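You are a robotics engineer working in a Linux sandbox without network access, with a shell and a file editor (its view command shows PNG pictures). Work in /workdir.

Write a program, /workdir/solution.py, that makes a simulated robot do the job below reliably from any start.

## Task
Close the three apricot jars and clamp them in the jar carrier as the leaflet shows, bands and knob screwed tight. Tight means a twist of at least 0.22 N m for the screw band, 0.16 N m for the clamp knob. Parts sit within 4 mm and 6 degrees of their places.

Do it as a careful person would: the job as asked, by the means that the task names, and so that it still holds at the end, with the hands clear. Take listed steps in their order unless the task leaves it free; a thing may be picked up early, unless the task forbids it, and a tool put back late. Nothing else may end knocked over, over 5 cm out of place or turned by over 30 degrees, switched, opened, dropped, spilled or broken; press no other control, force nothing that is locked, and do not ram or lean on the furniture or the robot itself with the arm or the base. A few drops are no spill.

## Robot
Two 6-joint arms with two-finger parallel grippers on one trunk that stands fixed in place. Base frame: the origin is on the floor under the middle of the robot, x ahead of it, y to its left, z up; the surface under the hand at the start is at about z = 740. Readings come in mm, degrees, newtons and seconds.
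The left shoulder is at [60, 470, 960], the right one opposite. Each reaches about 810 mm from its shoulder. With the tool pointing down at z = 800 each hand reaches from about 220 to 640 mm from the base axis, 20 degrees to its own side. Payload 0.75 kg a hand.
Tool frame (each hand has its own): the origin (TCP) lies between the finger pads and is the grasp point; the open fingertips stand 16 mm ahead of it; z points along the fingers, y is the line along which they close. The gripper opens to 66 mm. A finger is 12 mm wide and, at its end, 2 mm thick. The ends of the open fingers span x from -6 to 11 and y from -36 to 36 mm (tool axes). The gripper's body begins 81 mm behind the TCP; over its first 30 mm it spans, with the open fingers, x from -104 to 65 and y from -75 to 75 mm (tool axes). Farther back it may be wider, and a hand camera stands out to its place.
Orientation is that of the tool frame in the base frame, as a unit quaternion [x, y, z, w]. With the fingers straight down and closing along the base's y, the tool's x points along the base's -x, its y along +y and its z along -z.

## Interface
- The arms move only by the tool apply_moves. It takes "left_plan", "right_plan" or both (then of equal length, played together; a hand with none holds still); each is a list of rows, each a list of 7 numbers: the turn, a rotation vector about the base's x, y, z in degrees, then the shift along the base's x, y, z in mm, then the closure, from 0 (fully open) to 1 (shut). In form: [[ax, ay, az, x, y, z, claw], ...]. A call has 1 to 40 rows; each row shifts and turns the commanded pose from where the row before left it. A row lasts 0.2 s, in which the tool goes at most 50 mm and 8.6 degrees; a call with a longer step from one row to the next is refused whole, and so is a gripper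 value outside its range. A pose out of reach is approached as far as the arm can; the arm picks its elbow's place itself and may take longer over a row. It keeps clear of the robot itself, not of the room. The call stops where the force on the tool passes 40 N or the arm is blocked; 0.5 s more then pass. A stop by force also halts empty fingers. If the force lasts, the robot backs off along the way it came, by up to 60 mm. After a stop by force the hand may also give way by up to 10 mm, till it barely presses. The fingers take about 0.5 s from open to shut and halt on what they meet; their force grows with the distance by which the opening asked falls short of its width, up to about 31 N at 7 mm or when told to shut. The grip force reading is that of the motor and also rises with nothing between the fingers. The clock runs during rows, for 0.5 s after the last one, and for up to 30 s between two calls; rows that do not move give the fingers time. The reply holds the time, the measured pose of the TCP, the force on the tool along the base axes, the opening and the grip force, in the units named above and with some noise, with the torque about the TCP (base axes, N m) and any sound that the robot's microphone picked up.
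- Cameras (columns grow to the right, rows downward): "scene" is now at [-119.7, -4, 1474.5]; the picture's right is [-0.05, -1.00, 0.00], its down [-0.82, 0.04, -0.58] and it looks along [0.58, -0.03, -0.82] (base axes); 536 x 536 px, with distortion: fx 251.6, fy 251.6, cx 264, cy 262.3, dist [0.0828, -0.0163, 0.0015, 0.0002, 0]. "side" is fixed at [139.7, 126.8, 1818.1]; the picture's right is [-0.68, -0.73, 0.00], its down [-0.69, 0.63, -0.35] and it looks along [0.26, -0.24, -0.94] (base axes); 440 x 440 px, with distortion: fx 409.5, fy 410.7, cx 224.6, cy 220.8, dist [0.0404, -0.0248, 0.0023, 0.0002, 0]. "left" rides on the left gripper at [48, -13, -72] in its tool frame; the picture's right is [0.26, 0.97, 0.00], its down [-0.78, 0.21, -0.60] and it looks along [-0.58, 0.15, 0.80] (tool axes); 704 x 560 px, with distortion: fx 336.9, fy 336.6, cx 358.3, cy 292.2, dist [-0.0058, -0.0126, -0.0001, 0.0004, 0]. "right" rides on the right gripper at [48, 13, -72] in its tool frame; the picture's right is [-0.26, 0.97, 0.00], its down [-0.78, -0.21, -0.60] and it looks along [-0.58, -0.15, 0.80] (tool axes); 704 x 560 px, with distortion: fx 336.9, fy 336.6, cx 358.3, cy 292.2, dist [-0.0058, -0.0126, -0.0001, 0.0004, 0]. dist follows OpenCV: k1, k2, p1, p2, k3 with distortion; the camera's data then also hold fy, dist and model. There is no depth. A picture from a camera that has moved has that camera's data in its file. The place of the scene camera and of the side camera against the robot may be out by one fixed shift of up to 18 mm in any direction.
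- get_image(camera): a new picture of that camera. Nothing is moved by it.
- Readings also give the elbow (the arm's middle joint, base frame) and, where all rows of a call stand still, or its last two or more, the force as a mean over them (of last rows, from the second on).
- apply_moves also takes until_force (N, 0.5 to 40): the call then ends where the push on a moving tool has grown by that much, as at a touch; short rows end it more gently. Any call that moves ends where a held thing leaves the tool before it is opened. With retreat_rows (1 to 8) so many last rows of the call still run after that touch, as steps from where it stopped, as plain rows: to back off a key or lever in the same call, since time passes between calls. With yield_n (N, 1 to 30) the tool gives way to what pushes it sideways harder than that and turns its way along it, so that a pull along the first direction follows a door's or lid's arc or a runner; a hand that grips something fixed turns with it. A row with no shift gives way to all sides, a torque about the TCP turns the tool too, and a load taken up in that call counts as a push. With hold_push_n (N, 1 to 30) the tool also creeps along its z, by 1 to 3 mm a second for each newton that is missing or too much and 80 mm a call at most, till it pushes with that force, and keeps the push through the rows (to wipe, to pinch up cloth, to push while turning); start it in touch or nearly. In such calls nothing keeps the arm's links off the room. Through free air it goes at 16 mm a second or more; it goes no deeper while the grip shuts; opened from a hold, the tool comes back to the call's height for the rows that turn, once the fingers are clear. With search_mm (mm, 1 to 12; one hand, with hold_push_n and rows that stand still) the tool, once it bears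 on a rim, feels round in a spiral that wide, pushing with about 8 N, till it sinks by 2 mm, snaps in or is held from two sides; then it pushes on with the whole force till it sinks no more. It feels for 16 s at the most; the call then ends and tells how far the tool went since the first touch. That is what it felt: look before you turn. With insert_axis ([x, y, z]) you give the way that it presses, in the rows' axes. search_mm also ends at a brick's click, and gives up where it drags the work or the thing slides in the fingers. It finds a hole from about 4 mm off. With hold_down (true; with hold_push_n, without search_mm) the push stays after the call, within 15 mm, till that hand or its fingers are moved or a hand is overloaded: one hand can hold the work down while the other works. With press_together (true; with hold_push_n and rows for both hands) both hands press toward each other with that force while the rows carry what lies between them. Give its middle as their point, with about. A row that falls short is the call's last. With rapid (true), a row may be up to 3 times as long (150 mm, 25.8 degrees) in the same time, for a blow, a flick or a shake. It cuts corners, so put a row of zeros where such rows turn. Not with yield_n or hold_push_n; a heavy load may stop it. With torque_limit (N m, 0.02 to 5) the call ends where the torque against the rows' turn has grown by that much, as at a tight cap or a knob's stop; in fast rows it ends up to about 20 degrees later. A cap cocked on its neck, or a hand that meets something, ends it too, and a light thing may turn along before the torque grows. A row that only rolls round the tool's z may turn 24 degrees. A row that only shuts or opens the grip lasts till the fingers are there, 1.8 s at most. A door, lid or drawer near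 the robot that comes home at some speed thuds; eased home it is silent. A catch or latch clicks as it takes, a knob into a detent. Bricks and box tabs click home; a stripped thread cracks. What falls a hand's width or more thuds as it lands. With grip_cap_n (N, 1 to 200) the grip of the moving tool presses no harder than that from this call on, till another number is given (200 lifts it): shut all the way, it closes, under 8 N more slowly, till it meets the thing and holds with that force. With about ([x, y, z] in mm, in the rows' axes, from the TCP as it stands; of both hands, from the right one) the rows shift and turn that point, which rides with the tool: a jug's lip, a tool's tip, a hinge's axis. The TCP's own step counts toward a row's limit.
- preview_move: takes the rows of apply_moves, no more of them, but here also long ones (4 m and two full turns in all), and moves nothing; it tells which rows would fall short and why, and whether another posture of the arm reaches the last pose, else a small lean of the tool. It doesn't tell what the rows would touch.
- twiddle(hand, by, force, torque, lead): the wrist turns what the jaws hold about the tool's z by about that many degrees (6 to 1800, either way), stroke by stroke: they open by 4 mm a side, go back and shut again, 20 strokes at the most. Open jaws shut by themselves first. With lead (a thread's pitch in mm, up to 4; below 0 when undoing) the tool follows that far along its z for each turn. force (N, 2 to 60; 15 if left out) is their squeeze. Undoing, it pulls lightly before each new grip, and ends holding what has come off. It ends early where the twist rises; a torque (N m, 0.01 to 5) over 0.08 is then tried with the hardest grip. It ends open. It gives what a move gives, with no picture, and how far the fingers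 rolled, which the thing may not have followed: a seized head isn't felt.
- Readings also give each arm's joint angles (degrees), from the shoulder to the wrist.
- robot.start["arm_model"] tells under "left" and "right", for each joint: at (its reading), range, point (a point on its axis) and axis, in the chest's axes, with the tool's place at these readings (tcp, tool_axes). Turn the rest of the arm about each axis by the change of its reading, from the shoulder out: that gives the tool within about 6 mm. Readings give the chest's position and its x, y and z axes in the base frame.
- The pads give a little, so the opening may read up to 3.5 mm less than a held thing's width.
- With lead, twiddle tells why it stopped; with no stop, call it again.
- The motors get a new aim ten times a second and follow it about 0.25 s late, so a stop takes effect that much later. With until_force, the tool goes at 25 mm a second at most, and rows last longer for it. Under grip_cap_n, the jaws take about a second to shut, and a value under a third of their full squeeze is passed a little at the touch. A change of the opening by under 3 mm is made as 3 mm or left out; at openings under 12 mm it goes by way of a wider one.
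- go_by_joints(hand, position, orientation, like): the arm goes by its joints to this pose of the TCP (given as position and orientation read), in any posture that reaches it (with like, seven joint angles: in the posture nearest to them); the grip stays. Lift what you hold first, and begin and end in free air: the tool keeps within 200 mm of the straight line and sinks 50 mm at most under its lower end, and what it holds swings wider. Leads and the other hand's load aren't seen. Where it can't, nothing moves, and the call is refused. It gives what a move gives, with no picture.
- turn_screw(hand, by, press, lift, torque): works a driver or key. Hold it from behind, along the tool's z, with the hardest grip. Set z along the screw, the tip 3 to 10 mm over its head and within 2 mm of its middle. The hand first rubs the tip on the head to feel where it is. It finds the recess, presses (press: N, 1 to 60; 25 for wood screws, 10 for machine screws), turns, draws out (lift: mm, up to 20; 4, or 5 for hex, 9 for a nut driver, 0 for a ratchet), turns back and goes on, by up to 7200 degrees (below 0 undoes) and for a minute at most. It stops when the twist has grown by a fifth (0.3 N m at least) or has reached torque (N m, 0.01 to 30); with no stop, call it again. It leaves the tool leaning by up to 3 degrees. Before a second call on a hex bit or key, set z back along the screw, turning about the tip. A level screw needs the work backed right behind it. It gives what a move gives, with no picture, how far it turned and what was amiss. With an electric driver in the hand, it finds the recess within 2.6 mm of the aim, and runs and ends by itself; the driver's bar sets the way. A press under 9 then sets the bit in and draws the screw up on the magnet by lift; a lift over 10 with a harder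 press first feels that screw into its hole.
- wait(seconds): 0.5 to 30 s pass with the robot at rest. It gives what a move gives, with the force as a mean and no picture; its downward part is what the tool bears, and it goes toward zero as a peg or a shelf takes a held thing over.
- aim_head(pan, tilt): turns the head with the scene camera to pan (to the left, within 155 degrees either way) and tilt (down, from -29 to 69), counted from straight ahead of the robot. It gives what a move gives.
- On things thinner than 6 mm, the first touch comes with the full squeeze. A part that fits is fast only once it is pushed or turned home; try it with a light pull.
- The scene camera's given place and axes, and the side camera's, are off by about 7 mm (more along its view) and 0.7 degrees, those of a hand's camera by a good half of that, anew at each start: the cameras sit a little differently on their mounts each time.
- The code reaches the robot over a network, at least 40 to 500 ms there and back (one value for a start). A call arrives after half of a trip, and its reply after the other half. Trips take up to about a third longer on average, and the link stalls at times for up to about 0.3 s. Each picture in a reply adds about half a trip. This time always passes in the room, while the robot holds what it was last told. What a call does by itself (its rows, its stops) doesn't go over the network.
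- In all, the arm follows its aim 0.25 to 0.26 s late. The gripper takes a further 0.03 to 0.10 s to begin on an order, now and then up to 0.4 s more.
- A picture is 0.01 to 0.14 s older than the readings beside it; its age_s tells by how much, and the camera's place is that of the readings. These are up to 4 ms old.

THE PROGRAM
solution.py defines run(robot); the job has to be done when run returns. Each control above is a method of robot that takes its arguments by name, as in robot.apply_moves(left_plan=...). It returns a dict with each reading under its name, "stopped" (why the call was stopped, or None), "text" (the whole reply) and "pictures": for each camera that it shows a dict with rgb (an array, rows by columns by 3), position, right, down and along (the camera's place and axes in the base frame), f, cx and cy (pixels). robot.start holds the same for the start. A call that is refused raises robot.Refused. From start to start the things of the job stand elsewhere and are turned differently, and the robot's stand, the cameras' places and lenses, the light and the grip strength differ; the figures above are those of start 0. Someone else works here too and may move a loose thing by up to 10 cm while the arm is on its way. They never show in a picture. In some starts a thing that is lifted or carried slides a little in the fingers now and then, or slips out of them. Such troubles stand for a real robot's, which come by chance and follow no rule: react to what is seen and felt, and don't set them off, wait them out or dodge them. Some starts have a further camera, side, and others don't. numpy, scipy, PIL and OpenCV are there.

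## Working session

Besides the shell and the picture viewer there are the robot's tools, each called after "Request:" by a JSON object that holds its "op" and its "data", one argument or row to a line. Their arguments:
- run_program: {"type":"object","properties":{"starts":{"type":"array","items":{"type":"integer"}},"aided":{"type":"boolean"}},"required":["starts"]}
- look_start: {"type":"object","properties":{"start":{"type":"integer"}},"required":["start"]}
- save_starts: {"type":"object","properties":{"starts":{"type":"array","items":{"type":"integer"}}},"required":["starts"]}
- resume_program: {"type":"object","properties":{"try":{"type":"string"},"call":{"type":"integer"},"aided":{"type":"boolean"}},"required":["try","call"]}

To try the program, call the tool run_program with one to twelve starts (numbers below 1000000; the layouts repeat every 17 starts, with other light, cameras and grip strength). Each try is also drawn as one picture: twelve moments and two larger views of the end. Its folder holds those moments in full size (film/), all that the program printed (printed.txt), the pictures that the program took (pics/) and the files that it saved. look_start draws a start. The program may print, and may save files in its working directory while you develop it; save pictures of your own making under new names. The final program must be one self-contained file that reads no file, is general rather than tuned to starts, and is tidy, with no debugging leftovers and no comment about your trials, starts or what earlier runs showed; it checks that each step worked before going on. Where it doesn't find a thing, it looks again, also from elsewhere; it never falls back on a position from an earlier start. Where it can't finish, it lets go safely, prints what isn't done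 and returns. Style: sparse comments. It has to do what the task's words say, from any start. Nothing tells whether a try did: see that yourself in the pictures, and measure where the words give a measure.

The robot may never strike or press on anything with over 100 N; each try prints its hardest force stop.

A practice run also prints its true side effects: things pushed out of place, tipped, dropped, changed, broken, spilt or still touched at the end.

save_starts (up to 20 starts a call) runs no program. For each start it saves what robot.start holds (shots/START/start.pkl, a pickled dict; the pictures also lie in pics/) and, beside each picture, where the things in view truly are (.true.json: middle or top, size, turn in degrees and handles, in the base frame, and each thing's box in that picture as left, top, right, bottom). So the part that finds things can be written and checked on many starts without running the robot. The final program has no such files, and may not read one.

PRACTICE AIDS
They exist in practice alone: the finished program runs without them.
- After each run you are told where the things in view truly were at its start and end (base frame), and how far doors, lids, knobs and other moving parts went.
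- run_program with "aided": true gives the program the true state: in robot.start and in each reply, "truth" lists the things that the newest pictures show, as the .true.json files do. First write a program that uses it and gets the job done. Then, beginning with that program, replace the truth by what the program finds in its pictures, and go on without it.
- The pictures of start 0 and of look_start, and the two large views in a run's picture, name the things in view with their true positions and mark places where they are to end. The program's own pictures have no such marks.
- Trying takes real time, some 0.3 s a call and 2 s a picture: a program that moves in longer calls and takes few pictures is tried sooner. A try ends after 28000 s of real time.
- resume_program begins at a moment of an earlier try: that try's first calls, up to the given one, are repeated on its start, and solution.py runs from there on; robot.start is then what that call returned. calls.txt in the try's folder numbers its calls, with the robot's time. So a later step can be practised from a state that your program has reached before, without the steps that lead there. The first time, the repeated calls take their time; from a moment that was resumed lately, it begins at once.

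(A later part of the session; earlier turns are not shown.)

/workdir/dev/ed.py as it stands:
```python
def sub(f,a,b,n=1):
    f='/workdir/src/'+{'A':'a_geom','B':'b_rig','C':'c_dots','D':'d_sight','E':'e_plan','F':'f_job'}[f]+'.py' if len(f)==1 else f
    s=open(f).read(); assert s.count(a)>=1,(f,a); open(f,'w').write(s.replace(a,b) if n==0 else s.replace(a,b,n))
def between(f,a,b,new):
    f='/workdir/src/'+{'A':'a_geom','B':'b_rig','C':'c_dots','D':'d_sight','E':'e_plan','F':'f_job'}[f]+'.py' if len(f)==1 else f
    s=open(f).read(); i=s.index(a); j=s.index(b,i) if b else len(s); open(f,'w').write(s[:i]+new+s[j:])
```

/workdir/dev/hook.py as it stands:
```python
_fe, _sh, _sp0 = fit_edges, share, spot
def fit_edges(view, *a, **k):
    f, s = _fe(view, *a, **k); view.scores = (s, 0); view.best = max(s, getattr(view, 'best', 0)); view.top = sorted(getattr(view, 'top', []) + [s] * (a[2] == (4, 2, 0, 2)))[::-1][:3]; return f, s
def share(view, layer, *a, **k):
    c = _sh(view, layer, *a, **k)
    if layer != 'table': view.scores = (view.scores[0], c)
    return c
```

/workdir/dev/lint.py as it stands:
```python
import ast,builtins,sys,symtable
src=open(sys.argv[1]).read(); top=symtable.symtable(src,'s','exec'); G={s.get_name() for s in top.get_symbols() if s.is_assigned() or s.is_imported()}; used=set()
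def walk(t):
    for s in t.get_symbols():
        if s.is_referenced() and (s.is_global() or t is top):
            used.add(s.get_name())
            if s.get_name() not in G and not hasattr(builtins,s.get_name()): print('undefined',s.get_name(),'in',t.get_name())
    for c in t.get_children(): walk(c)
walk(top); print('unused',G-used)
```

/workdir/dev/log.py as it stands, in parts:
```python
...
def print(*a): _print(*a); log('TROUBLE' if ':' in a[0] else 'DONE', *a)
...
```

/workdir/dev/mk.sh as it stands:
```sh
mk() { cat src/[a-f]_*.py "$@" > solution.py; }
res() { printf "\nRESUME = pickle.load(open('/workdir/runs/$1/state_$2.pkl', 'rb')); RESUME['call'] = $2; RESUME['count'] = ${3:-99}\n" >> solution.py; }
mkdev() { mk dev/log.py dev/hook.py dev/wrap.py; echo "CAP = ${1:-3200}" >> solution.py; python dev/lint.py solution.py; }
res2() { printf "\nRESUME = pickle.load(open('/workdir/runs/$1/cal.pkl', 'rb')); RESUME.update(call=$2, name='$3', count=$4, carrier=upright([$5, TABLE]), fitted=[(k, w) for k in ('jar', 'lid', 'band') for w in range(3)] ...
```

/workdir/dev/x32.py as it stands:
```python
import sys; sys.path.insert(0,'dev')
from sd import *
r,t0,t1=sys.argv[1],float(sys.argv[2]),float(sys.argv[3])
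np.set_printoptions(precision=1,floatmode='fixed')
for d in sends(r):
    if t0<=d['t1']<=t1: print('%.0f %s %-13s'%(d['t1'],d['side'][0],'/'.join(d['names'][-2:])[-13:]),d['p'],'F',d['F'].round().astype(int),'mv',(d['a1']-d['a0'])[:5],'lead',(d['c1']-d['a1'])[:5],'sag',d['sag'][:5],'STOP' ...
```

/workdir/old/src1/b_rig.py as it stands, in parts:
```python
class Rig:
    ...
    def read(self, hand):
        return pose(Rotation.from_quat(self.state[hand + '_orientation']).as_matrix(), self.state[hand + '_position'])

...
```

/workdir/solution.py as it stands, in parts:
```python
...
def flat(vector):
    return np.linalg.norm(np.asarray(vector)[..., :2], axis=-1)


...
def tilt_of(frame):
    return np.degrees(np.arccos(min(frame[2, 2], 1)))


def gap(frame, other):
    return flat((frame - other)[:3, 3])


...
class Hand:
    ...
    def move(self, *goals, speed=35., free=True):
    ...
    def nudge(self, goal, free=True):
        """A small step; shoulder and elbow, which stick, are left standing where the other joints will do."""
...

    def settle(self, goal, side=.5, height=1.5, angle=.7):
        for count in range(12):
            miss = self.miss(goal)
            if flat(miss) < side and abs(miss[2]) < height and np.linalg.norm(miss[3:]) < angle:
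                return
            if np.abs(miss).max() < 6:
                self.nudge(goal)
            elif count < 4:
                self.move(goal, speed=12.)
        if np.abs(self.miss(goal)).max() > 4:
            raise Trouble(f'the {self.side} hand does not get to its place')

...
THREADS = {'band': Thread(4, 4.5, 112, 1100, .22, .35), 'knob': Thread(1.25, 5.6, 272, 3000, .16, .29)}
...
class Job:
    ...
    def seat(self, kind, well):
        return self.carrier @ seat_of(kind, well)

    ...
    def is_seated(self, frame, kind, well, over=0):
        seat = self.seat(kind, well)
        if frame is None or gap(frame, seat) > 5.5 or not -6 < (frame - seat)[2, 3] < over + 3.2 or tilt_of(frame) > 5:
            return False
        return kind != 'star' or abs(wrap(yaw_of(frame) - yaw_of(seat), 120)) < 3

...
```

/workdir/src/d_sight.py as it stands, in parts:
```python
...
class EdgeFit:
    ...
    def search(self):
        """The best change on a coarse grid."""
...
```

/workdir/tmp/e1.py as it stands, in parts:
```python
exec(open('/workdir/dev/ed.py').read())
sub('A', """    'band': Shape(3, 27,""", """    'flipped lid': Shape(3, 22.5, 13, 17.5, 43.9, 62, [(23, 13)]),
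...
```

Request:
{"op": "run_program", "data": {
  "starts": [114,115,116,117,118,119,120,121,122,123,124,125]
}}

```text
start 114: the program ran to its end; ended at 1962 s after 1117 calls; force stops 0; side effects: none; picture: runs/065_start114/film.png
truly, at the start (base frame, mm): jar carrier middle [454.0, -11.0, 806.0], turned -86.0 degrees; apricot jar middle [409.0, 165.0, 785.0], turned 122.0 degrees; sealing lid middle [425.0, -349.0, 746.0], turned 48.0 degrees; apricot jar middle [399.0, 316.0, 785.0], turned -79.0 degrees; sealing lid middle [512.0, -163.0, 746.0], turned 47.0 degrees; apricot jar middle [469.0, 400.0, 785.0], turned 171.0 degrees; sealing lid middle [364.0, -169.0, 746.0], turned -64.0 degrees; clamp star middle [581.0, 237.0, 748.0], turned 103.0 degrees; screw band middle [671.0, -348.0, 750.0], turned -25.0 degrees; screw band middle [469.0, -247.0, 750.0], turned -111.0 degrees; screw band middle [582.0, -321.0, 750.0], turned 153.0 degrees; clamp knob middle [587.0, -237.0, 754.0], turned -166.0 degrees
truly, at the end (base frame, mm): jar carrier middle [307.0, 2.0, 806.0], turned -90.0 degrees; apricot jar middle [281.0, -42.0, 793.0], turned 15.0 degrees; sealing lid middle [358.0, 1.0, 838.0], turned 29.0 degrees; apricot jar middle [358.0, 1.0, 793.0], turned -57.0 degrees; sealing lid middle [282.0, -42.0, 838.0], turned 43.0 degrees; apricot jar middle [281.0, 46.0, 793.0], turned 113.0 degrees; sealing lid middle [280.0, 46.0, 838.0], turned 4.0 degrees; clamp star middle [299.0, 15.0, 856.0], turned 31.0 degrees; screw band middle [281.0, -42.0, 838.0], turned -133.0 degrees; screw band middle [358.0, 1.0, 838.0], turned 83.0 degrees; screw band middle [281.0, 46.0, 838.0], turned 128.0 degrees; clamp knob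 middle [307.0, 2.0, 879.0], turned -121.0 degrees
tightening band 2: the right hand does not get to its place
The jars are closed and clamped.

start 115: the program ran to its end; ended at 1977 s after 956 calls; force stops 0; side effects: none; picture: runs/065_start115/film.png
truly, at the start (base frame, mm): jar carrier middle [574.0, 80.0, 806.0], turned -78.0 degrees; apricot jar middle [375.0, 134.0, 785.0], turned 30.0 degrees; sealing lid middle [426.0, 236.0, 746.0], turned -154.0 degrees; apricot jar middle [260.0, 304.0, 785.0], turned -6.0 degrees; sealing lid middle [652.0, -87.0, 746.0], turned -68.0 degrees; apricot jar middle [535.0, 578.0, 785.0], turned -50.0 degrees; sealing lid middle [690.0, -174.0, 746.0], turned 169.0 degrees; clamp star middle [647.0, 342.0, 748.0], turned -5.0 degrees; screw band middle [314.0, -294.0, 750.0], turned 20.0 degrees; screw band middle [546.0, -218.0, 750.0], turned -178.0 degrees; screw band middle [407.0, -92.0, 750.0], turned 99.0 degrees; clamp knob middle [536.0, -354.0, 754.0], turned -89.0 degrees
truly, at the end (base frame, mm): jar carrier middle [302.0, 3.0, 806.0], turned -90.0 degrees; apricot jar middle [276.0, 47.0, 793.0], turned 15.0 degrees; sealing lid middle [353.0, 2.0, 838.0], turned -127.0 degrees; apricot jar middle [354.0, 2.0, 793.0], turned 28.0 degrees; sealing lid middle [277.0, -41.0, 838.0], turned -45.0 degrees; apricot jar middle [277.0, -42.0, 793.0], turned 171.0 degrees; sealing lid middle [276.0, 47.0, 838.0], turned -98.0 degrees; clamp star middle [318.0, 3.0, 856.0], turned -90.0 degrees; screw band middle [354.0, 2.0, 838.0], turned -149.0 degrees; screw band middle [277.0, -42.0, 838.0], turned 82.0 degrees; screw band middle [276.0, 47.0, 838.0], turned 101.0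 degrees; clamp knob middle [302.0, 3.0, 879.0], turned -29.0 degrees
The jars are closed and clamped.

start 116: the program ran to its end; ended at 1913 s after 1052 calls; force stops 0; side effects: none; picture: runs/065_start116/film.png
truly, at the start (base frame, mm): jar carrier middle [559.0, -11.0, 806.0], turned -103.0 degrees; apricot jar middle [391.0, -85.0, 785.0], turned -47.0 degrees; sealing lid middle [499.0, -173.0, 746.0], turned 112.0 degrees; apricot jar middle [589.0, 389.0, 785.0], turned -162.0 degrees; sealing lid middle [544.0, -261.0, 746.0], turned -89.0 degrees; apricot jar middle [320.0, 151.0, 785.0], turned 135.0 degrees; sealing lid middle [544.0, -496.0, 746.0], turned 141.0 degrees; clamp star middle [529.0, 229.0, 748.0], turned -107.0 degrees; screw band middle [692.0, -323.0, 750.0], turned -67.0 degrees; screw band middle [394.0, -326.0, 750.0], turned -10.0 degrees; screw band middle [673.0, -201.0, 750.0], turned 99.0 degrees; clamp knob middle [575.0, -200.0, 754.0], turned 83.0 degrees
truly, at the end (base frame, mm): jar carrier middle [305.0, -1.0, 806.0], turned -89.0 degrees; apricot jar middle [277.0, 43.0, 793.0], turned 24.0 degrees; sealing lid middle [356.0, -1.0, 838.0], turned 89.0 degrees; apricot jar middle [279.0, -46.0, 793.0], turned 75.0 degrees; sealing lid middle [280.0, -45.0, 838.0], turned -67.0 degrees; apricot jar middle [356.0, -1.0, 793.0], turned -179.0 degrees; sealing lid middle [277.0, 44.0, 838.0], turned -94.0 degrees; clamp star middle [321.0, -1.0, 856.0], turned -88.0 degrees; screw band middle [277.0, 43.0, 838.0], turned -88.0 degrees; screw band middle [356.0, -1.0, 838.0], turned -166.0 degrees; screw band middle [279.0, -46.0, 838.0], turned -3.0 degrees; clamp knob middle [305.0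, -1.0, 879.0], turned 88.0 degrees
The jars are closed and clamped.

start 117: the program ran to its end; ended at 2300 s after 1057 calls; force stops 0; side effects: none; picture: runs/065_start117/film.png
truly, at the start (base frame, mm): jar carrier middle [523.0, 39.0, 806.0], turned -96.0 degrees; apricot jar middle [356.0, 238.0, 785.0], turned -41.0 degrees; sealing lid middle [585.0, -249.0, 746.0], turned 97.0 degrees; apricot jar middle [403.0, 387.0, 785.0], turned -146.0 degrees; sealing lid middle [345.0, 34.0, 746.0], turned 98.0 degrees; apricot jar middle [392.0, 502.0, 785.0], turned 45.0 degrees; sealing lid middle [584.0, -349.0, 746.0], turned -75.0 degrees; clamp star middle [560.0, 291.0, 748.0], turned -88.0 degrees; screw band middle [598.0, -149.0, 750.0], turned 10.0 degrees; screw band middle [426.0, -180.0, 750.0], turned 156.0 degrees; screw band middle [368.0, -346.0, 750.0], turned -63.0 degrees; clamp knob middle [675.0, -103.0, 754.0], turned 118.0 degrees
truly, at the end (base frame, mm): jar carrier middle [302.0, -2.0, 806.0], turned -90.0 degrees; apricot jar middle [275.0, -47.0, 793.0], turned -132.0 degrees; sealing lid middle [276.0, -47.0, 838.0], turned 134.0 degrees; apricot jar middle [275.0, 44.0, 793.0], turned 171.0 degrees; sealing lid middle [355.0, -2.0, 838.0], turned 123.0 degrees; apricot jar middle [354.0, -2.0, 793.0], turned 14.0 degrees; sealing lid middle [276.0, 45.0, 838.0], turned 35.0 degrees; clamp star middle [318.0, -2.0, 856.0], turned -90.0 degrees; screw band middle [275.0, -47.0, 838.0], turned -90.0 degrees; screw band middle [275.0, 44.0, 838.0], turned 111.0 degrees; screw band middle [354.0, -2.0, 838.0], turned 109.0 degrees; clamp knob middle [302.0, -2.0, 879.0], turned 155.0 degrees
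The jars are closed and clamped.

start 118: the program ran to its end; ended at 1835 s after 992 calls; force stops 1, the hardest at 40 N; side effects: none; picture: runs/065_start118/film.png
truly, at the start (base frame, mm): jar carrier middle [392.0, 41.0, 806.0], turned 31.0 degrees; apricot jar middle [648.0, 174.0, 785.0], turned 48.0 degrees; sealing lid middle [647.0, -217.0, 746.0], turned 65.0 degrees; apricot jar middle [470.0, 274.0, 785.0], turned 1.0 degrees; sealing lid middle [647.0, -336.0, 746.0], turned -169.0 degrees; apricot jar middle [265.0, 211.0, 785.0], turned 169.0 degrees; sealing lid middle [346.0, -147.0, 746.0], turned 161.0 degrees; clamp star middle [563.0, 442.0, 748.0], turned 31.0 degrees; screw band middle [324.0, -276.0, 750.0], turned -166.0 degrees; screw band middle [414.0, -274.0, 750.0], turned -62.0 degrees; screw band middle [602.0, -103.0, 750.0], turned 162.0 degrees; clamp knob middle [550.0, 21.0, 754.0], turned -1.0 degrees
truly, at the end (base frame, mm): jar carrier middle [298.0, 3.0, 806.0], turned 30.0 degrees; apricot jar middle [271.0, -42.0, 793.0], turned -71.0 degrees; sealing lid middle [272.0, -42.0, 838.0], turned 75.0 degrees; apricot jar middle [271.0, 49.0, 793.0], turned -45.0 degrees; sealing lid middle [272.0, 49.0, 838.0], turned -74.0 degrees; apricot jar middle [350.0, 2.0, 793.0], turned -142.0 degrees; sealing lid middle [350.0, 3.0, 838.0], turned 111.0 degrees; clamp star middle [289.0, 17.0, 856.0], turned 30.0 degrees; screw band middle [350.0, 2.0, 838.0], turned 26.0 degrees; screw band middle [271.0, 49.0, 838.0], turned -108.0 degrees; screw band middle [271.0, -42.0, 838.0], turned 34.0 degrees; clamp knob middle [298.0, 3.0, 879.0], turned -10.0 degrees
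The jars are closed and clamped.

start 119: the program ran to its end; ended at 1955 s after 1121 calls; force stops 0; side effects: none; picture: runs/065_start119/film.png
truly, at the start (base frame, mm): jar carrier middle [488.0, -92.0, 806.0], turned -84.0 degrees; apricot jar middle [564.0, -260.0, 785.0], turned -97.0 degrees; sealing lid middle [640.0, -57.0, 746.0], turned -25.0 degrees; apricot jar middle [448.0, 80.0, 785.0], turned -76.0 degrees; sealing lid middle [265.0, -424.0, 746.0], turned -162.0 degrees; apricot jar middle [380.0, 371.0, 785.0], turned 120.0 degrees; sealing lid middle [738.0, -309.0, 746.0], turned 24.0 degrees; clamp star middle [528.0, 243.0, 748.0], turned 94.0 degrees; screw band middle [475.0, -589.0, 750.0], turned -55.0 degrees; screw band middle [331.0, -330.0, 750.0], turned 1.0 degrees; screw band middle [543.0, -344.0, 750.0], turned -71.0 degrees; clamp knob middle [454.0, -346.0, 754.0], turned -42.0 degrees
truly, at the end (base frame, mm): jar carrier middle [306.0, 1.0, 806.0], turned -91.0 degrees; apricot jar middle [280.0, 48.0, 793.0], turned -4.0 degrees; sealing lid middle [280.0, -42.0, 838.0], turned -3.0 degrees; apricot jar middle [280.0, -42.0, 793.0], turned -153.0 degrees; sealing lid middle [359.0, 1.0, 838.0], turned 178.0 degrees; apricot jar middle [358.0, 1.0, 793.0], turned 126.0 degrees; sealing lid middle [280.0, 48.0, 838.0], turned 126.0 degrees; clamp star middle [299.0, 16.0, 856.0], turned 29.0 degrees; screw band middle [280.0, 48.0, 838.0], turned -49.0 degrees; screw band middle [358.0, 1.0, 838.0], turned -165.0 degrees; screw band middle [280.0, -42.0, 838.0], turned -154.0 degrees; clamp knob middle [306.0, 1.0, 879.0], turned 13.0 degrees
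setting on band 1: the lid is not held as it should be
The jars are closed and clamped.

start 120: the program ran to its end; ended at 1998 s after 1173 calls; force stops 0; side effects: none; picture: runs/065_start120/film.png
truly, at the start (base frame, mm): jar carrier middle [381.0, 81.0, 806.0], turned 179.0 degrees; apricot jar middle [601.0, 226.0, 785.0], turned 12.0 degrees; sealing lid middle [315.0, -170.0, 746.0], turned -38.0 degrees; apricot jar middle [589.0, 130.0, 785.0], turned 116.0 degrees; sealing lid middle [436.0, -132.0, 746.0], turned 67.0 degrees; apricot jar middle [313.0, 347.0, 785.0], turned -158.0 degrees; sealing lid middle [455.0, -387.0, 746.0], turned -39.0 degrees; clamp star middle [546.0, 546.0, 748.0], turned -45.0 degrees; screw band middle [564.0, 42.0, 750.0], turned 89.0 degrees; screw band middle [582.0, -99.0, 750.0], turned 81.0 degrees; screw band middle [555.0, -250.0, 750.0], turned 28.0 degrees; clamp knob middle [689.0, 196.0, 754.0], turned 178.0 degrees
truly, at the end (base frame, mm): jar carrier middle [306.0, -2.0, 806.0], turned 149.0 degrees; apricot jar middle [280.0, 42.0, 793.0], turned -126.0 degrees; sealing lid middle [359.0, -4.0, 838.0], turned -89.0 degrees; apricot jar middle [280.0, -46.0, 793.0], turned 19.0 degrees; sealing lid middle [281.0, -46.0, 838.0], turned 74.0 degrees; apricot jar middle [358.0, -4.0, 793.0], turned -138.0 degrees; sealing lid middle [280.0, 42.0, 838.0], turned -20.0 degrees; clamp star middle [322.0, -2.0, 856.0], turned -91.0 degrees; screw band middle [280.0, -46.0, 838.0], turned -134.0 degrees; screw band middle [280.0, 42.0, 838.0], turned 35.0 degrees; screw band middle [358.0, -4.0, 838.0], turned -126.0 degrees; clamp knob middle [306.0, -2.0, 879.0], turned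 146.0 degrees
setting on jar 2: the left arm was stopped in row 7 (left hand): the held thing left the tool
setting on lid 2: the lid is not where it was
setting on lid 2: the right arm was stopped in row 12 (right hand): the held thing left the tool
The jars are closed and clamped.

start 121: the program ran to its end; ended at 2001 s after 1151 calls; force stops 0; side effects: none; picture: runs/065_start121/film.png
truly, at the start (base frame, mm): jar carrier middle [322.0, -8.0, 806.0], turned -107.0 degrees; apricot jar middle [558.0, 253.0, 785.0], turned -51.0 degrees; sealing lid middle [456.0, -439.0, 746.0], turned 53.0 degrees; apricot jar middle [416.0, 312.0, 785.0], turned -140.0 degrees; sealing lid middle [655.0, -175.0, 746.0], turned -157.0 degrees; apricot jar middle [520.0, 368.0, 785.0], turned -161.0 degrees; sealing lid middle [302.0, -317.0, 746.0], turned -44.0 degrees; clamp star middle [592.0, 21.0, 748.0], turned 115.0 degrees; screw band middle [539.0, -178.0, 750.0], turned 121.0 degrees; screw band middle [724.0, -322.0, 750.0], turned 127.0 degrees; screw band middle [457.0, -276.0, 750.0], turned -89.0 degrees; clamp knob middle [661.0, -418.0, 754.0], turned -81.0 degrees
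truly, at the end (base frame, mm): jar carrier middle [298.0, 0.0, 806.0], turned -92.0 degrees; apricot jar middle [271.0, -45.0, 793.0], turned -152.0 degrees; sealing lid middle [274.0, 45.0, 838.0], turned 160.0 degrees; apricot jar middle [350.0, -3.0, 793.0], turned -128.0 degrees; sealing lid middle [272.0, -45.0, 838.0], turned -128.0 degrees; apricot jar middle [274.0, 45.0, 793.0], turned 146.0 degrees; sealing lid middle [350.0, -3.0, 838.0], turned -87.0 degrees; clamp star middle [291.0, 14.0, 856.0], turned 27.0 degrees; screw band middle [274.0, 45.0, 838.0], turned 75.0 degrees; screw band middle [271.0, -45.0, 838.0], turned 42.0 degrees; screw band middle [350.0, -3.0, 838.0], turned 107.0 degrees; clamp knob middle [298.0, 0.0, 879.0], turned -23.0 degrees
setting up the carrier: the carrier is not where it was
The jars are closed and clamped.

start 122: the program ran to its end; ended at 1835 s after 1034 calls; force stops 0; side effects: none; picture: runs/065_start122/film.png
truly, at the start (base frame, mm): jar carrier middle [569.0, -83.0, 806.0], turned -79.0 degrees; apricot jar middle [475.0, 392.0, 785.0], turned -178.0 degrees; sealing lid middle [412.0, -369.0, 746.0], turned -148.0 degrees; apricot jar middle [459.0, 229.0, 785.0], turned -84.0 degrees; sealing lid middle [311.0, -141.0, 746.0], turned 60.0 degrees; apricot jar middle [295.0, -38.0, 785.0], turned -41.0 degrees; sealing lid middle [569.0, -285.0, 746.0], turned 6.0 degrees; clamp star middle [610.0, 176.0, 748.0], turned -86.0 degrees; screw band middle [683.0, -356.0, 750.0], turned 54.0 degrees; screw band middle [398.0, -5.0, 750.0], turned 162.0 degrees; screw band middle [595.0, -430.0, 750.0], turned -95.0 degrees; clamp knob middle [561.0, -224.0, 754.0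], turned 177.0 degrees
truly, at the end (base frame, mm): jar carrier middle [305.0, -5.0, 806.0], turned -90.0 degrees; apricot jar middle [356.0, -5.0, 793.0], turned 177.0 degrees; sealing lid middle [357.0, -5.0, 838.0], turned 180.0 degrees; apricot jar middle [279.0, -50.0, 793.0], turned 166.0 degrees; sealing lid middle [279.0, 40.0, 838.0], turned 103.0 degrees; apricot jar middle [279.0, 40.0, 793.0], turned 8.0 degrees; sealing lid middle [278.0, -50.0, 838.0], turned 27.0 degrees; clamp star middle [320.0, -4.0, 856.0], turned -89.0 degrees; screw band middle [279.0, -50.0, 838.0], turned -43.0 degrees; screw band middle [356.0, -5.0, 838.0], turned -35.0 degrees; screw band middle [279.0, 40.0, 838.0], turned -117.0 degrees; clamp knob middle [305.0, -5.0, 879.0], turned 173.0 degrees
The jars are closed and clamped.

start 123: the program ran to its end; ended at 2035 s after 1003 calls; force stops 0; side effects: none; picture: runs/065_start123/film.png
truly, at the start (base frame, mm): jar carrier middle [517.0, -49.0, 806.0], turned -90.0 degrees; apricot jar middle [354.0, 79.0, 785.0], turned 174.0 degrees; sealing lid middle [539.0, -216.0, 746.0], turned -152.0 degrees; apricot jar middle [397.0, 437.0, 785.0], turned -177.0 degrees; sealing lid middle [266.0, -298.0, 746.0], turned -37.0 degrees; apricot jar middle [389.0, 290.0, 785.0], turned 22.0 degrees; sealing lid middle [628.0, -343.0, 746.0], turned 10.0 degrees; clamp star middle [602.0, 182.0, 748.0], turned -118.0 degrees; screw band middle [363.0, -265.0, 750.0], turned 88.0 degrees; screw band middle [334.0, -4.0, 750.0], turned -178.0 degrees; screw band middle [443.0, -279.0, 750.0], turned -67.0 degrees; clamp knob middle [552.0, -417.0, 754.0], turned -14.0 degrees
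truly, at the end (base frame, mm): jar carrier middle [306.0, 1.0, 806.0], turned -90.0 degrees; apricot jar middle [281.0, -43.0, 793.0], turned 89.0 degrees; sealing lid middle [281.0, 46.0, 838.0], turned -96.0 degrees; apricot jar middle [357.0, 2.0, 793.0], turned -174.0 degrees; sealing lid middle [357.0, 3.0, 838.0], turned -79.0 degrees; apricot jar middle [280.0, 47.0, 793.0], turned -46.0 degrees; sealing lid middle [281.0, -43.0, 838.0], turned 39.0 degrees; clamp star middle [298.0, -12.0, 856.0], turned 150.0 degrees; screw band middle [280.0, 47.0, 838.0], turned 12.0 degrees; screw band middle [357.0, 2.0, 838.0], turned -7.0 degrees; screw band middle [281.0, -43.0, 838.0], turned 178.0 degrees; clamp knob middle [306.0, 1.0, 879.0], turned 49.0 degrees
The jars are closed and clamped.

start 124: the program ran to its end; ended at 2096 s after 1076 calls; force stops 0; side effects: none; picture: runs/065_start124/film.png
truly, at the start (base frame, mm): jar carrier middle [577.0, 112.0, 806.0], turned 66.0 degrees; apricot jar middle [337.0, 467.0, 785.0], turned -132.0 degrees; sealing lid middle [450.0, -72.0, 746.0], turned -22.0 degrees; apricot jar middle [367.0, 336.0, 785.0], turned 13.0 degrees; sealing lid middle [393.0, 185.0, 746.0], turned 74.0 degrees; apricot jar middle [283.0, 122.0, 785.0], turned 30.0 degrees; sealing lid middle [515.0, -341.0, 746.0], turned -110.0 degrees; clamp star middle [607.0, 500.0, 748.0], turned -122.0 degrees; screw band middle [609.0, -270.0, 750.0], turned 3.0 degrees; screw band middle [437.0, -222.0, 750.0], turned 125.0 degrees; screw band middle [287.0, -252.0, 750.0], turned -164.0 degrees; clamp knob middle [608.0, -58.0, 754.0], turned -127.0 degrees
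truly, at the end (base frame, mm): jar carrier middle [306.0, -2.0, 806.0], turned 29.0 degrees; apricot jar middle [357.0, -3.0, 793.0], turned -141.0 degrees; sealing lid middle [279.0, -47.0, 838.0], turned 14.0 degrees; apricot jar middle [282.0, 43.0, 793.0], turned -35.0 degrees; sealing lid middle [357.0, -3.0, 838.0], turned 106.0 degrees; apricot jar middle [278.0, -47.0, 793.0], turned -40.0 degrees; sealing lid middle [282.0, 43.0, 838.0], turned -10.0 degrees; clamp star middle [297.0, -15.0, 856.0], turned 150.0 degrees; screw band middle [278.0, -47.0, 838.0], turned -93.0 degrees; screw band middle [282.0, 43.0, 838.0], turned 81.0 degrees; screw band middle [357.0, -3.0, 838.0], turned 12.0 degrees; clamp knob middle [306.0, -2.0, 879.0], turned -90.0 degrees
setting on jar 2: the jar is not where it was
setting on jar 3: the left hand does not get to its place
The jars are closed and clamped.

start 125: the program ran to its end; ended at 1752 s after 991 calls; force stops 0; side effects: none; picture: runs/065_start125/film.png
truly, at the start (base frame, mm): jar carrier middle [561.0, 22.0, 806.0], turned 5.0 degrees; apricot jar middle [366.0, -20.0, 785.0], turned 44.0 degrees; sealing lid middle [458.0, -175.0, 746.0], turned -53.0 degrees; apricot jar middle [322.0, 296.0, 785.0], turned -109.0 degrees; sealing lid middle [601.0, -405.0, 746.0], turned 178.0 degrees; apricot jar middle [323.0, 117.0, 785.0], turned 144.0 degrees; sealing lid middle [500.0, -384.0, 746.0], turned -14.0 degrees; clamp star middle [563.0, 255.0, 748.0], turned 174.0 degrees; screw band middle [455.0, -299.0, 750.0], turned 158.0 degrees; screw band middle [574.0, -334.0, 750.0], turned -1.0 degrees; screw band middle [697.0, -123.0, 750.0], turned -162.0 degrees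; clamp knob middle [548.0, -189.0, 754.0], turned 81.0 degrees
truly, at the end (base frame, mm): jar carrier middle [300.0, 2.0, 806.0], turned 30.0 degrees; apricot jar middle [352.0, 2.0, 793.0], turned -16.0 degrees; sealing lid middle [274.0, 48.0, 838.0], turned -14.0 degrees; apricot jar middle [274.0, 47.0, 793.0], turned 179.0 degrees; sealing lid middle [275.0, -42.0, 838.0], turned -98.0 degrees; apricot jar middle [274.0, -42.0, 793.0], turned 76.0 degrees; sealing lid middle [353.0, 3.0, 838.0], turned -30.0 degrees; clamp star middle [292.0, -11.0, 856.0], turned 149.0 degrees; screw band middle [352.0, 2.0, 838.0], turned 2.0 degrees; screw band middle [274.0, 47.0, 838.0], turned -71.0 degrees; screw band middle [274.0, -42.0, 838.0], turned 100.0 degrees; clamp knob middle [300.0, 2.0, 879.0], turned 128.0 degrees
The jars are closed and clamped.
```

```bash
cd /workdir; grep -h -B5 -A4 " force 4\| force 3" runs/065_start118/out.txt | cut -c1-190; echo ---; grep -B14 -A16 "TROUBLE" runs/065_start119/out.txt | cut -c1-170; echo ---; grep -B7 "TROUBLE" runs/065_start114/out.txt | cut -c1-170;  echo ---; grep -B4 "does not get" runs/065_start124/out.txt | cut -c1-170; grep -c unsettled runs/065_*/out.txt | cut -d: -f2 | tr '\n' ' '; grep -h unsettled runs/065_*/out.txt | awk '{print $4,$5}' | sort | uniq -c; grep BAD runs/065_*/out.txt | cut -c6-120
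```

```text
1530 #188 m knob fit/pick/grab [-0.5  0.2 -0.2 -0.  -0.  -0.3] [98.8  0. ]
1539 #189 m knob pick [ 0.3  0.  -0.5  0.1 -0.9 -0.3] [100. 100.]
1543 #190 c fit/put_on/offer [-0.1  0.1  0.4 -0.  -0.2  0. ] 82
1544 #191 m knob offer [-0.4 -0.2 -3.9 -1.2  1.3  2.6] [ 97.1 100. ]
1546 #192 m knob offer [ 0.  -0.4 -0.2 -0.8  0.  -0.2] [100. 100.]
1557 #192 force 3 lower/nudge/_send4/_send2 stopped in row 5 (left hand): the force on the tool passed its limit at 40 N (the readings
1557 #193 m knob put_on/set_on [ 0.1  0.8 -0.2  0.9  0.1  1.2] [ 75.5 100. ]
1567 #193 stroke 271 -0.0
1568 #193 pull 898.1 -1.6
1569 #193 pull 898.1 -5.7
---
743 #120 m lid pick [-0.3 -0.1 -0.2  0.3  0.2  0. ] [100. 100.]
747 #121 c fit/put_on/offer [-0.   0.   0.9  0.1 -0.1  0.2] 77
748 #122 m lid offer [ 0.1  0.2 -0.3  0.3 -0.4  0. ] [ 96.2 100. ]
750 #123 m lid offer [-0.1 -0.2  0.2 -0.4  0.2 -0. ] [ 98.1 100. ]
763 #124 m lid put_on/set_on [ 0.1  0.1 -0.1  0.1 -0.2 -0. ] [ 98.1 100. ]
770 #125 c fit/find_in_carrier/inspect [ 0.1  0.1  0.8  0.4 -0.1 -0.1] 78
770 #125 m lid fit/inspect [ 0.9  1.1  0.8  0.3 -0.1  0. ] [100.   0.]
770 #125 sits lid [ 0.9  1.1  0.8  0.3 -0.1  0. ] 
770 #125 setting on band 1 call 489
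775 #126 c fit/find_in_carrier/inspect [0.5 0.2 1.6 0.2 0.1 0.1] 88
775 #126 m lid fit/inspect [ 2.5  2.6  3.7  0.6 -0.6  0. ] [88.2  0. ]
775 #126 sits lid [ 2.5  2.6  3.7  0.6 -0.6  0. ] BAD
785 #127 c fit/put_on/offer [-0.2  0.   2.2  0.2  0.2  0.1] 90
787 #128 NONE lid offer/check_grip/regard [52.9  0. ] w 42.2
787 #128 TROUBLE setting on band 1: the lid is not held as it should be
793 #129 m lid let_go/put_aside [-0.8  0.2  3.   2.9 -0.8  0. ] [ 55.4 100. ]
796 #130 m lid put_aside/touch_down [-0.   0.1  0.2  1.2  0.1  0. ] [ 56.8 100. ]
855 #144 found [306.6   2.1] -1 [[63.4 62.7 62.3]]
855 #144 stock l(411,-146) b(328,-331) b(473,-588) b(541,-345) k(449,-346) s(540,243)
855 #144 setting on band 1 call 549
870 #145 c fit/fit/inspect [-0.5 -0.5  1.7  0.2  0.2  1.1] 92
878 #147 m lid fit/pick/grab [-0.2 -0.   0.3  0.   0.   0. ] [100.   0.]
887 #148 m lid pick [ 0.   0.2 -0.2 -0.1  0.2 -0. ] [100. 100.]
890 #149 c fit/put_on/offer [ 0.2 -0.1  1.4  0.2  0.1 -0. ] 89
892 #150 m lid offer [ 0.  -0.   0.   0.1 -0.1 -0. ] [100. 100.]
894 #151 m lid offer [ 0.2 -0.  -0.3 -0.  -0.5 -0. ] [100. 100.]
904 #152 m lid put_on/set_on [ 0.1 -0.  -0.1 -0.1 -0.1  0. ] [ 97.9 100. ]
911 #153 c fit/find_in_carrier/inspect [ 0.1 -0.   2.   0.2  0.2  0. ] 88
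911 #153 m lid fit/inspect [ 0.9 -0.3  0.8  0.2  0.6  0. ] [100.   0.]
911 #153 sits lid [ 0.9 -0.3  0.8  0.2  0.6  0. ] 
920 #155 m band fit/pick/grab [ 0.1  0.2 -1.1 -0.   0.  -0. ] [100.    0.2]
---
1083 #180 tightening band 2 call 671
1090 #181 c fit/find_in_carrier/inspect [ 0.8 -0.8 -0.6 -0.2 -0.3  0.1] 79
1090 #181 m band fit/inspect [ 0.1 -0.3  0.  -0.3 -0.   0. ] [92.2  0. ]
1090 #181 sits band [ 0.1 -0.3  4.5 -0.3 -0.   0. ] 
1115 #182 c tighten/find_in_carrier/inspect [-0.8  1.   0.  -0.1  0.1 -0. ] 80
1115 #182 m band tighten/inspect [ 0.2 -0.   0.3  0.5 -0.1  0. ] [97.4  0. ]
1115 #182 sits2 band [ 0.2 -0.   4.8  0.5 -0.1  0. ] 
1127 #182 TROUBLE tightening band 2: the right hand does not get to its place
---
566 #99 m jar pick [-0.2 -0.3  0.5  0.4 -0.4 -0. ] [ 86.8 100. ]
571 #100 c fit/put_on/offer [-0.2 -0.1  0.4 -0.2  0.2  0.1] 77
574 #101 m jar offer [ 0.1 -0.   0.1 -0.1 -0.1  0. ] [ 84.6 100. ]
576 #102 m jar offer [ 0.  0.  0.  0.  0. -0.] [ 86.3 100. ]
598 #102 TROUBLE setting on jar 3: the left hand does not get to its place
2 2 2 3 1 2 0 2 2 3 0 0       4 l seize
      3 l set_on
     10 r set_on
      2 r tighten
065_start119/out.txt:775 #126 sits lid [ 2.5  2.6  3.7  0.6 -0.6  0. ] BAD
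065_start119/out.txt:1582 #197 sits star [ 0.7  0.1  0.1  0.4 -0.6 -4.6] BAD
```

```bash
cd /workdir; python dev/x32.py 065_start118 1546 1558; echo; python dev/x32.py 065_start114 1116 1128; echo;  python dev/x32.py 065_start124 576 599; cat > dev/x49.py <<'E'
import glob,re,numpy as np
np.set_printoptions(precision=1,suppress=True,linewidth=200)
def vec(l): return np.array(re.search(r'\[([^\]]*)\]',l).group(1).split(),float)
R={}
for f in sorted(glob.glob('runs/06[05]_*/out.txt')):
    c=None
    for l in open(f):
        if ' c ' in l and 'inspect' in l: c=vec(l)
        m=re.search(r' (sits2?) (\w+) \[',l)
        if m: z=vec(l)[2]; R.setdefault((m.group(2),z>2.5 and m.group(2) in('band','knob')),[]).append((z,c[2]))
for k,A in R.items():
    A=np.array(A); print(k,len(A),'z',np.quantile(A[:,0],[0,.05,.5,.95,1]),round(A[:,0].std(),2),'slope',np.polyfit(A[:,1],A[:,0],1),'corr',np.quantile(A[:,0]-A[:,1],[0,.05,.5,.95,1]),round((A[:,0]-A[:,1]).std(),2))
E
python dev/x49.py
```

```text
1546 l offer/move    [ 305.6    0.6  909.8] F [ 0 -2  4] mv [-0.7  1.4  3.7  1.7 -4.8] lead [-0.0 -0.2 -0.8  0.2  0.4] sag [ 0.0  0.4 -1.0  0.1  0.7] 
1552 l settle/move   [ 304.2    0.2  911.1] F [  6 -11  -2] mv [ 1.3 -1.3  2.1 -3.9 -2.1] lead [ 0.4 -1.8 -0.6 -0.1 -0.2] sag [ 0.1  0.2 -0.9  0.0  0.6] 
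1554 l settle/nudge  [ 305.7    0.6  906.7] F [-6 10 -1] mv [ 0.1  0.6 -0.1  0.2 -0.1] lead [ 0.4 -0.2 -1.0  0.1 -0.1] sag [ 0.1  0.3 -0.7  0.1  0.3] 
1555 l lower/nudge   [306.7  -1.0 905.9] F [ 10 -17   0] mv [-0.0 -0.0  0.2  0.0 -0.8] lead [ 0.4 -2.1  0.0 -0.3 -0.4] sag [ 0.2  0.3 -0.7  0.0  0.3] 
1557 l lower/nudge   [304.3  -0.1 901.3] F [ 0 -3  2] mv [-0.1  0.5 -0.1 -0.2  0.5] lead [ 0.2 -1.0 -1.2  0.0  0.3] sag [ 0.2  0.3 -0.7  0.0  0.3] STOP

1119 r travel/move   [ 279.8   45.6  879.1] F [-4 -9  1] mv [-0.2  1.1  7.3 -0.0 -8.6] lead [ 0.0 -0.2 -0.8  0.0  0.4] sag [-0.1  0.1 -0.3  0.0  0.2] 
1120 r settle/nudge  [ 279.7   45.5  880.5] F [ 3  6 -5] mv [-0.0  0.0 -0.3  0.0  0.4] lead [ 0.1 -2.4 -0.7 -0.0 -0.0] sag [-0.1  0.1 -0.5  0.0  0.4] 
1122 r settle/nudge  [ 280.2   46.0  880.8] F [ 2  2 -1] mv [ 0.0  0.0 -0.1 -0.1 -0.1] lead [ 0.2 -1.3 -0.9  0.1  0.2] sag [-0.1  0.1 -0.5  0.0  0.4] 
1124 r settle/nudge  [ 280.1   46.4  885.5] F [ 0  0  0] mv [ 0.0 -0.1 -0.8  0.0  0.8] lead [ 0.2 -1.2 -0.2  0.3 -0.2] sag [-0.0  0.1 -0.5  0.0  0.3] 
1125 r settle/nudge  [ 280.0   48.1  881.8] F [ -4 -10   1] mv [-0.0  0.5 -0.3  0.3 -0.3] lead [ 0.2 -0.3 -0.7  0.0  0.3] sag [-0.0  0.1 -0.5  0.0  0.2] 
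1127 r settle/nudge  [ 280.3   47.3  887.3] F [ -5 -13  -3] mv [ 0.0  0.1 -1.2 -0.3  1.5] lead [ 0.2 -1.4  0.2 -0.1 -0.5] sag [ 0.0  0.1 -0.5 -0.0  0.2] 
1128 r et_go/release [ 281.3   49.3  890.8] F [ -4 -13  -3] mv [-0.0 -0.0 -0.6 -0.0  0.0] lead [ 0.0 -1.3 -0.4  0.0 -0.0] sag [ 0.0  0.1 -0.5  0.0  0.0] 

576 l offer/move    [280.3 -46.5 837.1] F [ 1 -2  2] mv [-0.0  2.2  2.8  0.0 -4.5] lead [-0.1 -0.7 -0.0  0.1 -0.3] sag [ 0.1 -0.1 -0.5 -0.2  0.3] 
579 l settle/nudge  [280.2 -46.8 833.3] F [-3  8  0] mv [-0.1  0.4  0.0  0.1 -0.3] lead [-0.1 -0.6 -0.7  0.0  0.1] sag [ 0.1 -0.2 -0.2 -0.2  0.1] 
580 l settle/nudge  [278.4 -47.3 833.3] F [ 4 -8 -4] mv [-0.2  0.0 -0.1 -0.0  0.1] lead [ 0.1 -1.7 -0.6 -0.2  0.3] sag [ 0.1 -0.2 -0.2 -0.2  0.1] 
582 l settle/nudge  [278.4 -47.3 833.4] F [ 1 -3 -3] mv [-0.0 -0.0 -0.0  0.0  0.0] lead [ 0.4 -1.6 -0.7 -0.1  0.3] sag [ 0.1 -0.2 -0.2 -0.2  0.1] 
584 l settle/nudge  [279.3 -46.9 833.6] F [ 0 -1 -1] mv [ 0.1 -0.0  0.0 -0.0  0.0] lead [ 0.3 -1.6 -0.7 -0.1  0.3] sag [ 0.1 -0.2 -0.2 -0.2  0.1] 
586 l settle/nudge  [279.6 -47.2 834.4] F [ 0 -1 -4] mv [ 0.0  0.0 -0.2 -0.0  0.1] lead [ 0.3 -1.6 -0.5 -0.1  0.0] sag [ 0.2 -0.2 -0.2 -0.2  0.1] 
588 l settle/nudge  [279.6 -47.2 834.4] F [  5 -13  -3] mv [ 0.0  0.0  0.0  0.0  0.0] lead [ 0.2 -1.6 -0.7  0.0  0.4] sag [ 0.2 -0.2 -0.2 -0.2  0.1] 
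589 l settle/nudge  [278.9 -45.3 832.4] F [  5 -12  -3] mv [ 0.0 -0.1  0.6 -0.0 -0.1] lead [ 0.2 -1.5 -1.3  0.1  0.6] sag [ 0.2 -0.2 -0.2 -0.2  0.1] 
591 l settle/nudge  [280.1 -45.6 833.2] F [  4 -11  -6] mv [ 0.0 -0.1 -0.0  0.2 -0.1] lead [ 0.1 -2.7 -0.7 -0.2 -0.2] sag [ 0.2 -0.2 -0.2 -0.1  0.2] 
593 l settle/nudge  [279.4 -47.1 833.6] F [-1  3 -4] mv [ 0.0 -0.0  0.0 -0.4 -0.3] lead [ 0.1 -1.6 -0.7 -0.2  0.1] sag [ 0.2 -0.2 -0.2 -0.2  0.2] 
595 l settle/nudge  [279.4 -47.0 833.7] F [  6 -14  -3] mv [ 0.0 -0.0 -0.0 -0.0  0.0] lead [ 0.0 -1.6 -0.7  0.3  0.4] sag [ 0.2 -0.2 -0.2 -0.1  0.2] 
597 l settle/nudge  [279.0 -46.1 832.9] F [  5 -12  -4] mv [-0.0 -0.0  0.2  0.0 -0.0] lead [ 0.0 -1.6 -0.9  0.3  0.5] sag [ 0.1 -0.2 -0.2 -0.1  0.2] 
598 l settle/nudge  [280.0 -45.5 829.2] F [  8 -16  -3] mv [ 0.0 -0.0  0.7  0.3 -0.9] lead [ 0.1 -1.6 -1.4 -0.0  0.8] sag [ 0.1 -0.2 -0.2 -0.0  0.2] 
('jar', np.False_) 72 z [-2.6 -2.2 -1.1  0.4  1.9] 0.78 slope [ 0.7 -1.1] corr [-2.6 -2.  -1.1 -0.3  1.7] 0.65
('lid', np.False_) 146 z [-4.1 -2.4 -0.6  0.9  3.7] 1.1 slope [ 0.9 -0.6] corr [-2.3 -2.  -0.5  0.4  3.1] 0.88
('band', True) 146 z [2.7 3.8 4.7 5.7 6.5] 0.6 slope [0.7 4.7] corr [3.3 3.9 4.8 5.5 6.1] 0.49
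('band', np.False_) 72 z [-1.9 -1.4  0.   1.1  1.6] 0.78 slope [ 0.8 -0. ] corr [-1.4 -1.1  0.2  0.8  1. ] 0.62
('star', np.False_) 24 z [-2.2 -1.9 -0.3  0.3  0.4] 0.66 slope [-0.4 -0.4] corr [-2.8 -2.6 -0.6  0.6  0.6] 0.92
('knob', True) 47 z [4.2 4.4 5.4 6.1 6.6] 0.52 slope [0.6 5.5] corr [4.5 4.8 5.4 6.2 6.3] 0.45
('knob', np.False_) 23 z [-2.  -1.7 -0.5  0.3  0.6] 0.64 slope [ 0.8 -0.4] corr [-1.3 -1.  -0.2  0.1  0.6] 0.43
```

```bash
cd /workdir; python - <<'E'
exec(open('/workdir/dev/ed.py').read())
between('B', "    def settle(self, goal", "        if np.abs(self.miss(goal)).max() > 4:", '''    def settle(self, goal, side=.5, height=1.5, angle=.7):
        """Nudges the hand to the goal; the longer that takes, the wider the bounds get."""
        for count in range(14):
            miss, ease = self.miss(goal), max(count - 3, 0) / 6
            if flat(miss) < side + ease and abs(miss[2]) < height + ease and np.linalg.norm(miss[3:]) < angle + ease:
                return
            if np.abs(miss).max() < (6 if count < 4 else 9):
                self.nudge(goal)
            elif count < 4:
                self.move(goal, speed=12.)
''')
sub('F', """        seat = self.seat(kind, well)
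        if frame is None or gap(frame, seat) > 5.5 or not -6 < (frame - seat)[2, 3] < over + 3.2 or tilt_of(frame) > 5:
""", """        seat, highest = self.seat(kind, well), over + 3.2 if kind in THREADS else 4.2
        if frame is None or gap(frame, seat) > 5.5 or not -6 < (frame - seat)[2, 3] < highest or tilt_of(frame) > 5:
""")
E
cp -r src old/src_066; . dev/mk.sh; mk; python dev/lint.py solution.py; awk 'length>120' solution.py | wc -l; diff -r old/src_061 src
```

```text
unused {'_', 'run'}
0
diff -r old/src_061/a_geom.py src/a_geom.py
26a27
>     'flipped lid': Shape(3, 22.5, 13, 17.5, 43.9, 62, [(23, 13)]),
diff -r old/src_061/b_rig.py src/b_rig.py
42a43
>         self.sign = np.sign(self.arm.shoulder[1])
173,175c174,177
<         for count in range(12):
<             miss = self.miss(goal)
<             if flat(miss) < side and abs(miss[2]) < height and np.linalg.norm(miss[3:]) < angle:
---
>         """Nudges the hand to the goal; the longer that takes, the wider the bounds get."""
>         for count in range(14):
>             miss, ease = self.miss(goal), max(count - 3, 0) / 6
>             if flat(miss) < side + ease and abs(miss[2]) < height + ease and np.linalg.norm(miss[3:]) < angle + ease:
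177c179
<             if np.abs(miss).max() < 6:
---
>             if np.abs(miss).max() < (6 if count < 4 else 9):
227c229
<     def jump(self, goal, like=np.zeros(6), halvings=2):
---
>     def jump(self, goal, like=np.zeros(6), halvings=3):
243a246,250
> 
>     def jump_level(self, goal):
>         """From the parking place to a pose in which the fingers point across the robot."""
>         self.park()
>         self.jump(goal, 60 * self.sign * np.eye(6)[3])
diff -r old/src_061/d_sight.py src/d_sight.py
56a57
>     orange = cv2.dilate(ramp(relative[..., 0] - relative[..., 1], .5, .7), np.ones((7, 7)))
60c61
<             'table': ramp(np.abs(warmth), .2, .1) * ramp(light, -1, -.7)}
---
>             'flipped lid': orange, 'table': ramp(np.abs(warmth), .2, .1) * ramp(light, -1, -.7)}
65c66
< ANY, WARM, DARK, BRIGHT = (1, 1, 0), (0, 1.5, 1), (-1, 0, 1), (1, 0, 1)
---
> ANY, WARM, COOL, DARK, BRIGHT = (1, 1, 0), (0, 1.5, 1), (0, -1.5, 1), (-1, 0, 1), (1, 0, 1)
126a128
>     'flipped lid': lambda eye: [contour(eye, 22.55, 5.5, 6.7, WARM, 64), contour(eye, 18, 6.7, 11, COOL, 64)],
272a275
>     'flipped lid': Looks(circles((20.3, 6.7)), circles((32, 6)), .55, .6, [0]),
300c303,304
<     coloured = kind == 'band' or share(view, kind, apply(frame, LOOKS[kind].own)) > .2    # a band may glare white
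---
>     own, seal = (share(view, layer, apply(frame, LOOKS[layer].own)) for layer in (kind, 'flipped lid'))
>     coloured = kind == 'band' or own > .2 and (kind != 'lid' or seal < .75)    # a band may glare white
diff -r old/src_061/f_job.py src/f_job.py
7a8
> MEETING = np.array([400., 0, TABLE + 260])    # where one hand passes a thing to the other
14,15c15,17
< Thread = namedtuple('Thread', 'pitch stroke most needed aim')
< THREADS = {'band': Thread(4, 112, 1100, .22, .35), 'knob': Thread(1.25, 272, 3000, .16, .29)}
---
> # Pitch and height over the seat after the first stroke in mm, turns in degrees, twists in N m.
> Thread = namedtuple('Thread', 'pitch started stroke most needed aim')
> THREADS = {'band': Thread(4, 4.5, 112, 1100, .22, .35), 'knob': Thread(1.25, 5.6, 272, 3000, .16, .29)}
33a36,38
>     def other(self, hand):
>         return self.hands[HANDS[1 - HANDS.index(hand.side)]]
> 
35,37c40,41
<         for other in self.hands.values():
<             if other is not hand and other is not self.holder:
<                 other.park()
---
>         if self.other(hand) is not self.holder:
>             self.other(hand).park()
45d48
<             side = np.sign(hand.arm.shoulder[1])
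49,50c52,53
<                 plain = pose(downward(side * yaw, lean), [x, side * y, TABLE + 330])
<                 swayed = pose(downward(side * yaw + 15 * sway[0], lean), plain[:3, 3] + 20 * sway)
---
>                 plain = pose(downward(hand.sign * yaw, lean), [x, hand.sign * y, TABLE + 330])
>                 swayed = pose(downward(hand.sign * yaw + 15 * sway[0], lean), plain[:3, 3] + 20 * sway)
175c178
<         above = shifted(goal, UP * (shape.height - shape.grip + 23))
---
>         above = shifted(goal, frame[:3, 2] * (shape.height - shape.grip + 23))
224a228,249
>     def hand_over(self, giver):
>         """Holds the top of a flipped lid out to the other hand, which takes it with its fingers crosswise."""
>         taker, shape = self.other(giver), SHAPES['lid']
>         taker.grip(shape.opening)
>         giver.jump_level(pose(downward(-90 * giver.sign, 90), MEETING))
>         frame = giver.tool @ giver.load.frame @ pose(turn([180, 0, 0]), UP * shape.height)
>         axes = downward(-90 * taker.sign, 90) @ turn(UP * 90 * taker.sign)
>         try:
>             taker.jump_level(pose(axes, apply(frame, 140 * UP)))
>             taker.move(pose(axes, apply(frame, 70 * UP)), speed=12.)
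>             frame, support = fit_thing(taker.look(), 'lid', frame, (5, 5, 2))
>             if support < LOOKS['lid'].near:
>                 raise Trouble('the lid is not seen in the other hand')
>             self.seize(taker, 'lid', frame, pose(axes, apply(frame, shape.grip * UP)))
>             giver.release(shape.opening)
>         finally:
>             for hand in (giver, taker):
>                 hand.move(hand.tool @ pose(place=-70 * UP), speed=12.)
>                 hand.park()
>         self.check_grip(taker)
>         return taker
> 
227c252
<         return self.put_aside(grasp.hand, avoid)
---
>         return self.put_aside(self.hand_over(grasp.hand) if thing.kind == 'flipped lid' else grasp.hand, avoid)
252,253c277,278
<                 return thing, best_grasp([grasp.hand], thing, self.around(thing), [0])
<         raise Trouble(f'the {kind} could not be stood up')
---
>                 return thing, best_grasp(self.hands.values(), thing, self.around(thing), [0])
>         raise Trouble(f'the {kind} could not be set upright')
305,306c330,331
<         seat = shifted(self.seat(kind, well), UP * over)
<         if frame is None or gap(frame, seat) > 5.5 or not -6 < frame[2, 3] - seat[2, 3] < 3.2 or tilt_of(frame) > 5:
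---
>         seat, highest = self.seat(kind, well), over + 3.2 if kind in THREADS else 4.2
>         if frame is None or gap(frame, seat) > 5.5 or not -6 < (frame - seat)[2, 3] < highest or tilt_of(frame) > 5:
335c360
<         highest = depth + 2 if kind == 'lid' else 3.5
---
>         highest = {'lid': depth + 2, 'band': 2.5}.get(kind, 3.5)
355c380
<         foot = np.r_[below[:2, 3], TABLE + SEAT[kind] + RESTS[kind][0]]
---
>         foot = np.r_[(below + self.seat(kind, well))[:2, 3] / 2, TABLE + SEAT[kind] + RESTS[kind][0]]
381a407
>         over = THREADS[kind].started if kind in THREADS else 0
383,384c409,413
<             frame = self.find_in_carrier(hand, kind, well, RESTS[kind][0])
<             if self.is_seated(frame, kind, well, RESTS[kind][0]):
---
>             frame = self.find_in_carrier(hand, kind, well, over)
>             if frame is None:
>                 hand = self.other(hand)
>                 frame = self.find_in_carrier(hand, kind, well, over)
>             if self.is_seated(frame, kind, well, over):
398,399c427
<         hand.park()
<         hand.jump(shifted(goal, 140 * UP - 70 * forward), 60 * np.sign(hand.arm.shoulder[1]) * np.eye(6)[3])
---
>         hand.jump_level(shifted(goal, 140 * UP - 70 * forward))
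408c436
<         return self.hands[HANDS[1 - HANDS.index(side)]]
---
>         return self.other(hand)
451c479,480
<         self.station_carrier()
---
>         shape, thread, held = SHAPES[kind], THREADS[kind], 1 if well is None else well
>         self.fit(kind, well, self.hands[HOLDS[held][0]])
453,455d481
<         shape, thread = SHAPES[kind], THREADS[kind]
<         held = 1 if well is None else well
<         self.inspect(self.hands[HOLDS[held][0]], None)
457,458c483,484
<         frame = self.find_in_carrier(hand, kind, well, 4)
<         if frame is None:
---
>         frame = self.find_in_carrier(hand, kind, well, thread.started)
>         if not self.is_seated(frame, kind, well, thread.started):
486c512
<             if hand is not self.holder and not hand.parked:
---
>             if hand is not self.holder and (hand.load or not hand.parked):
```

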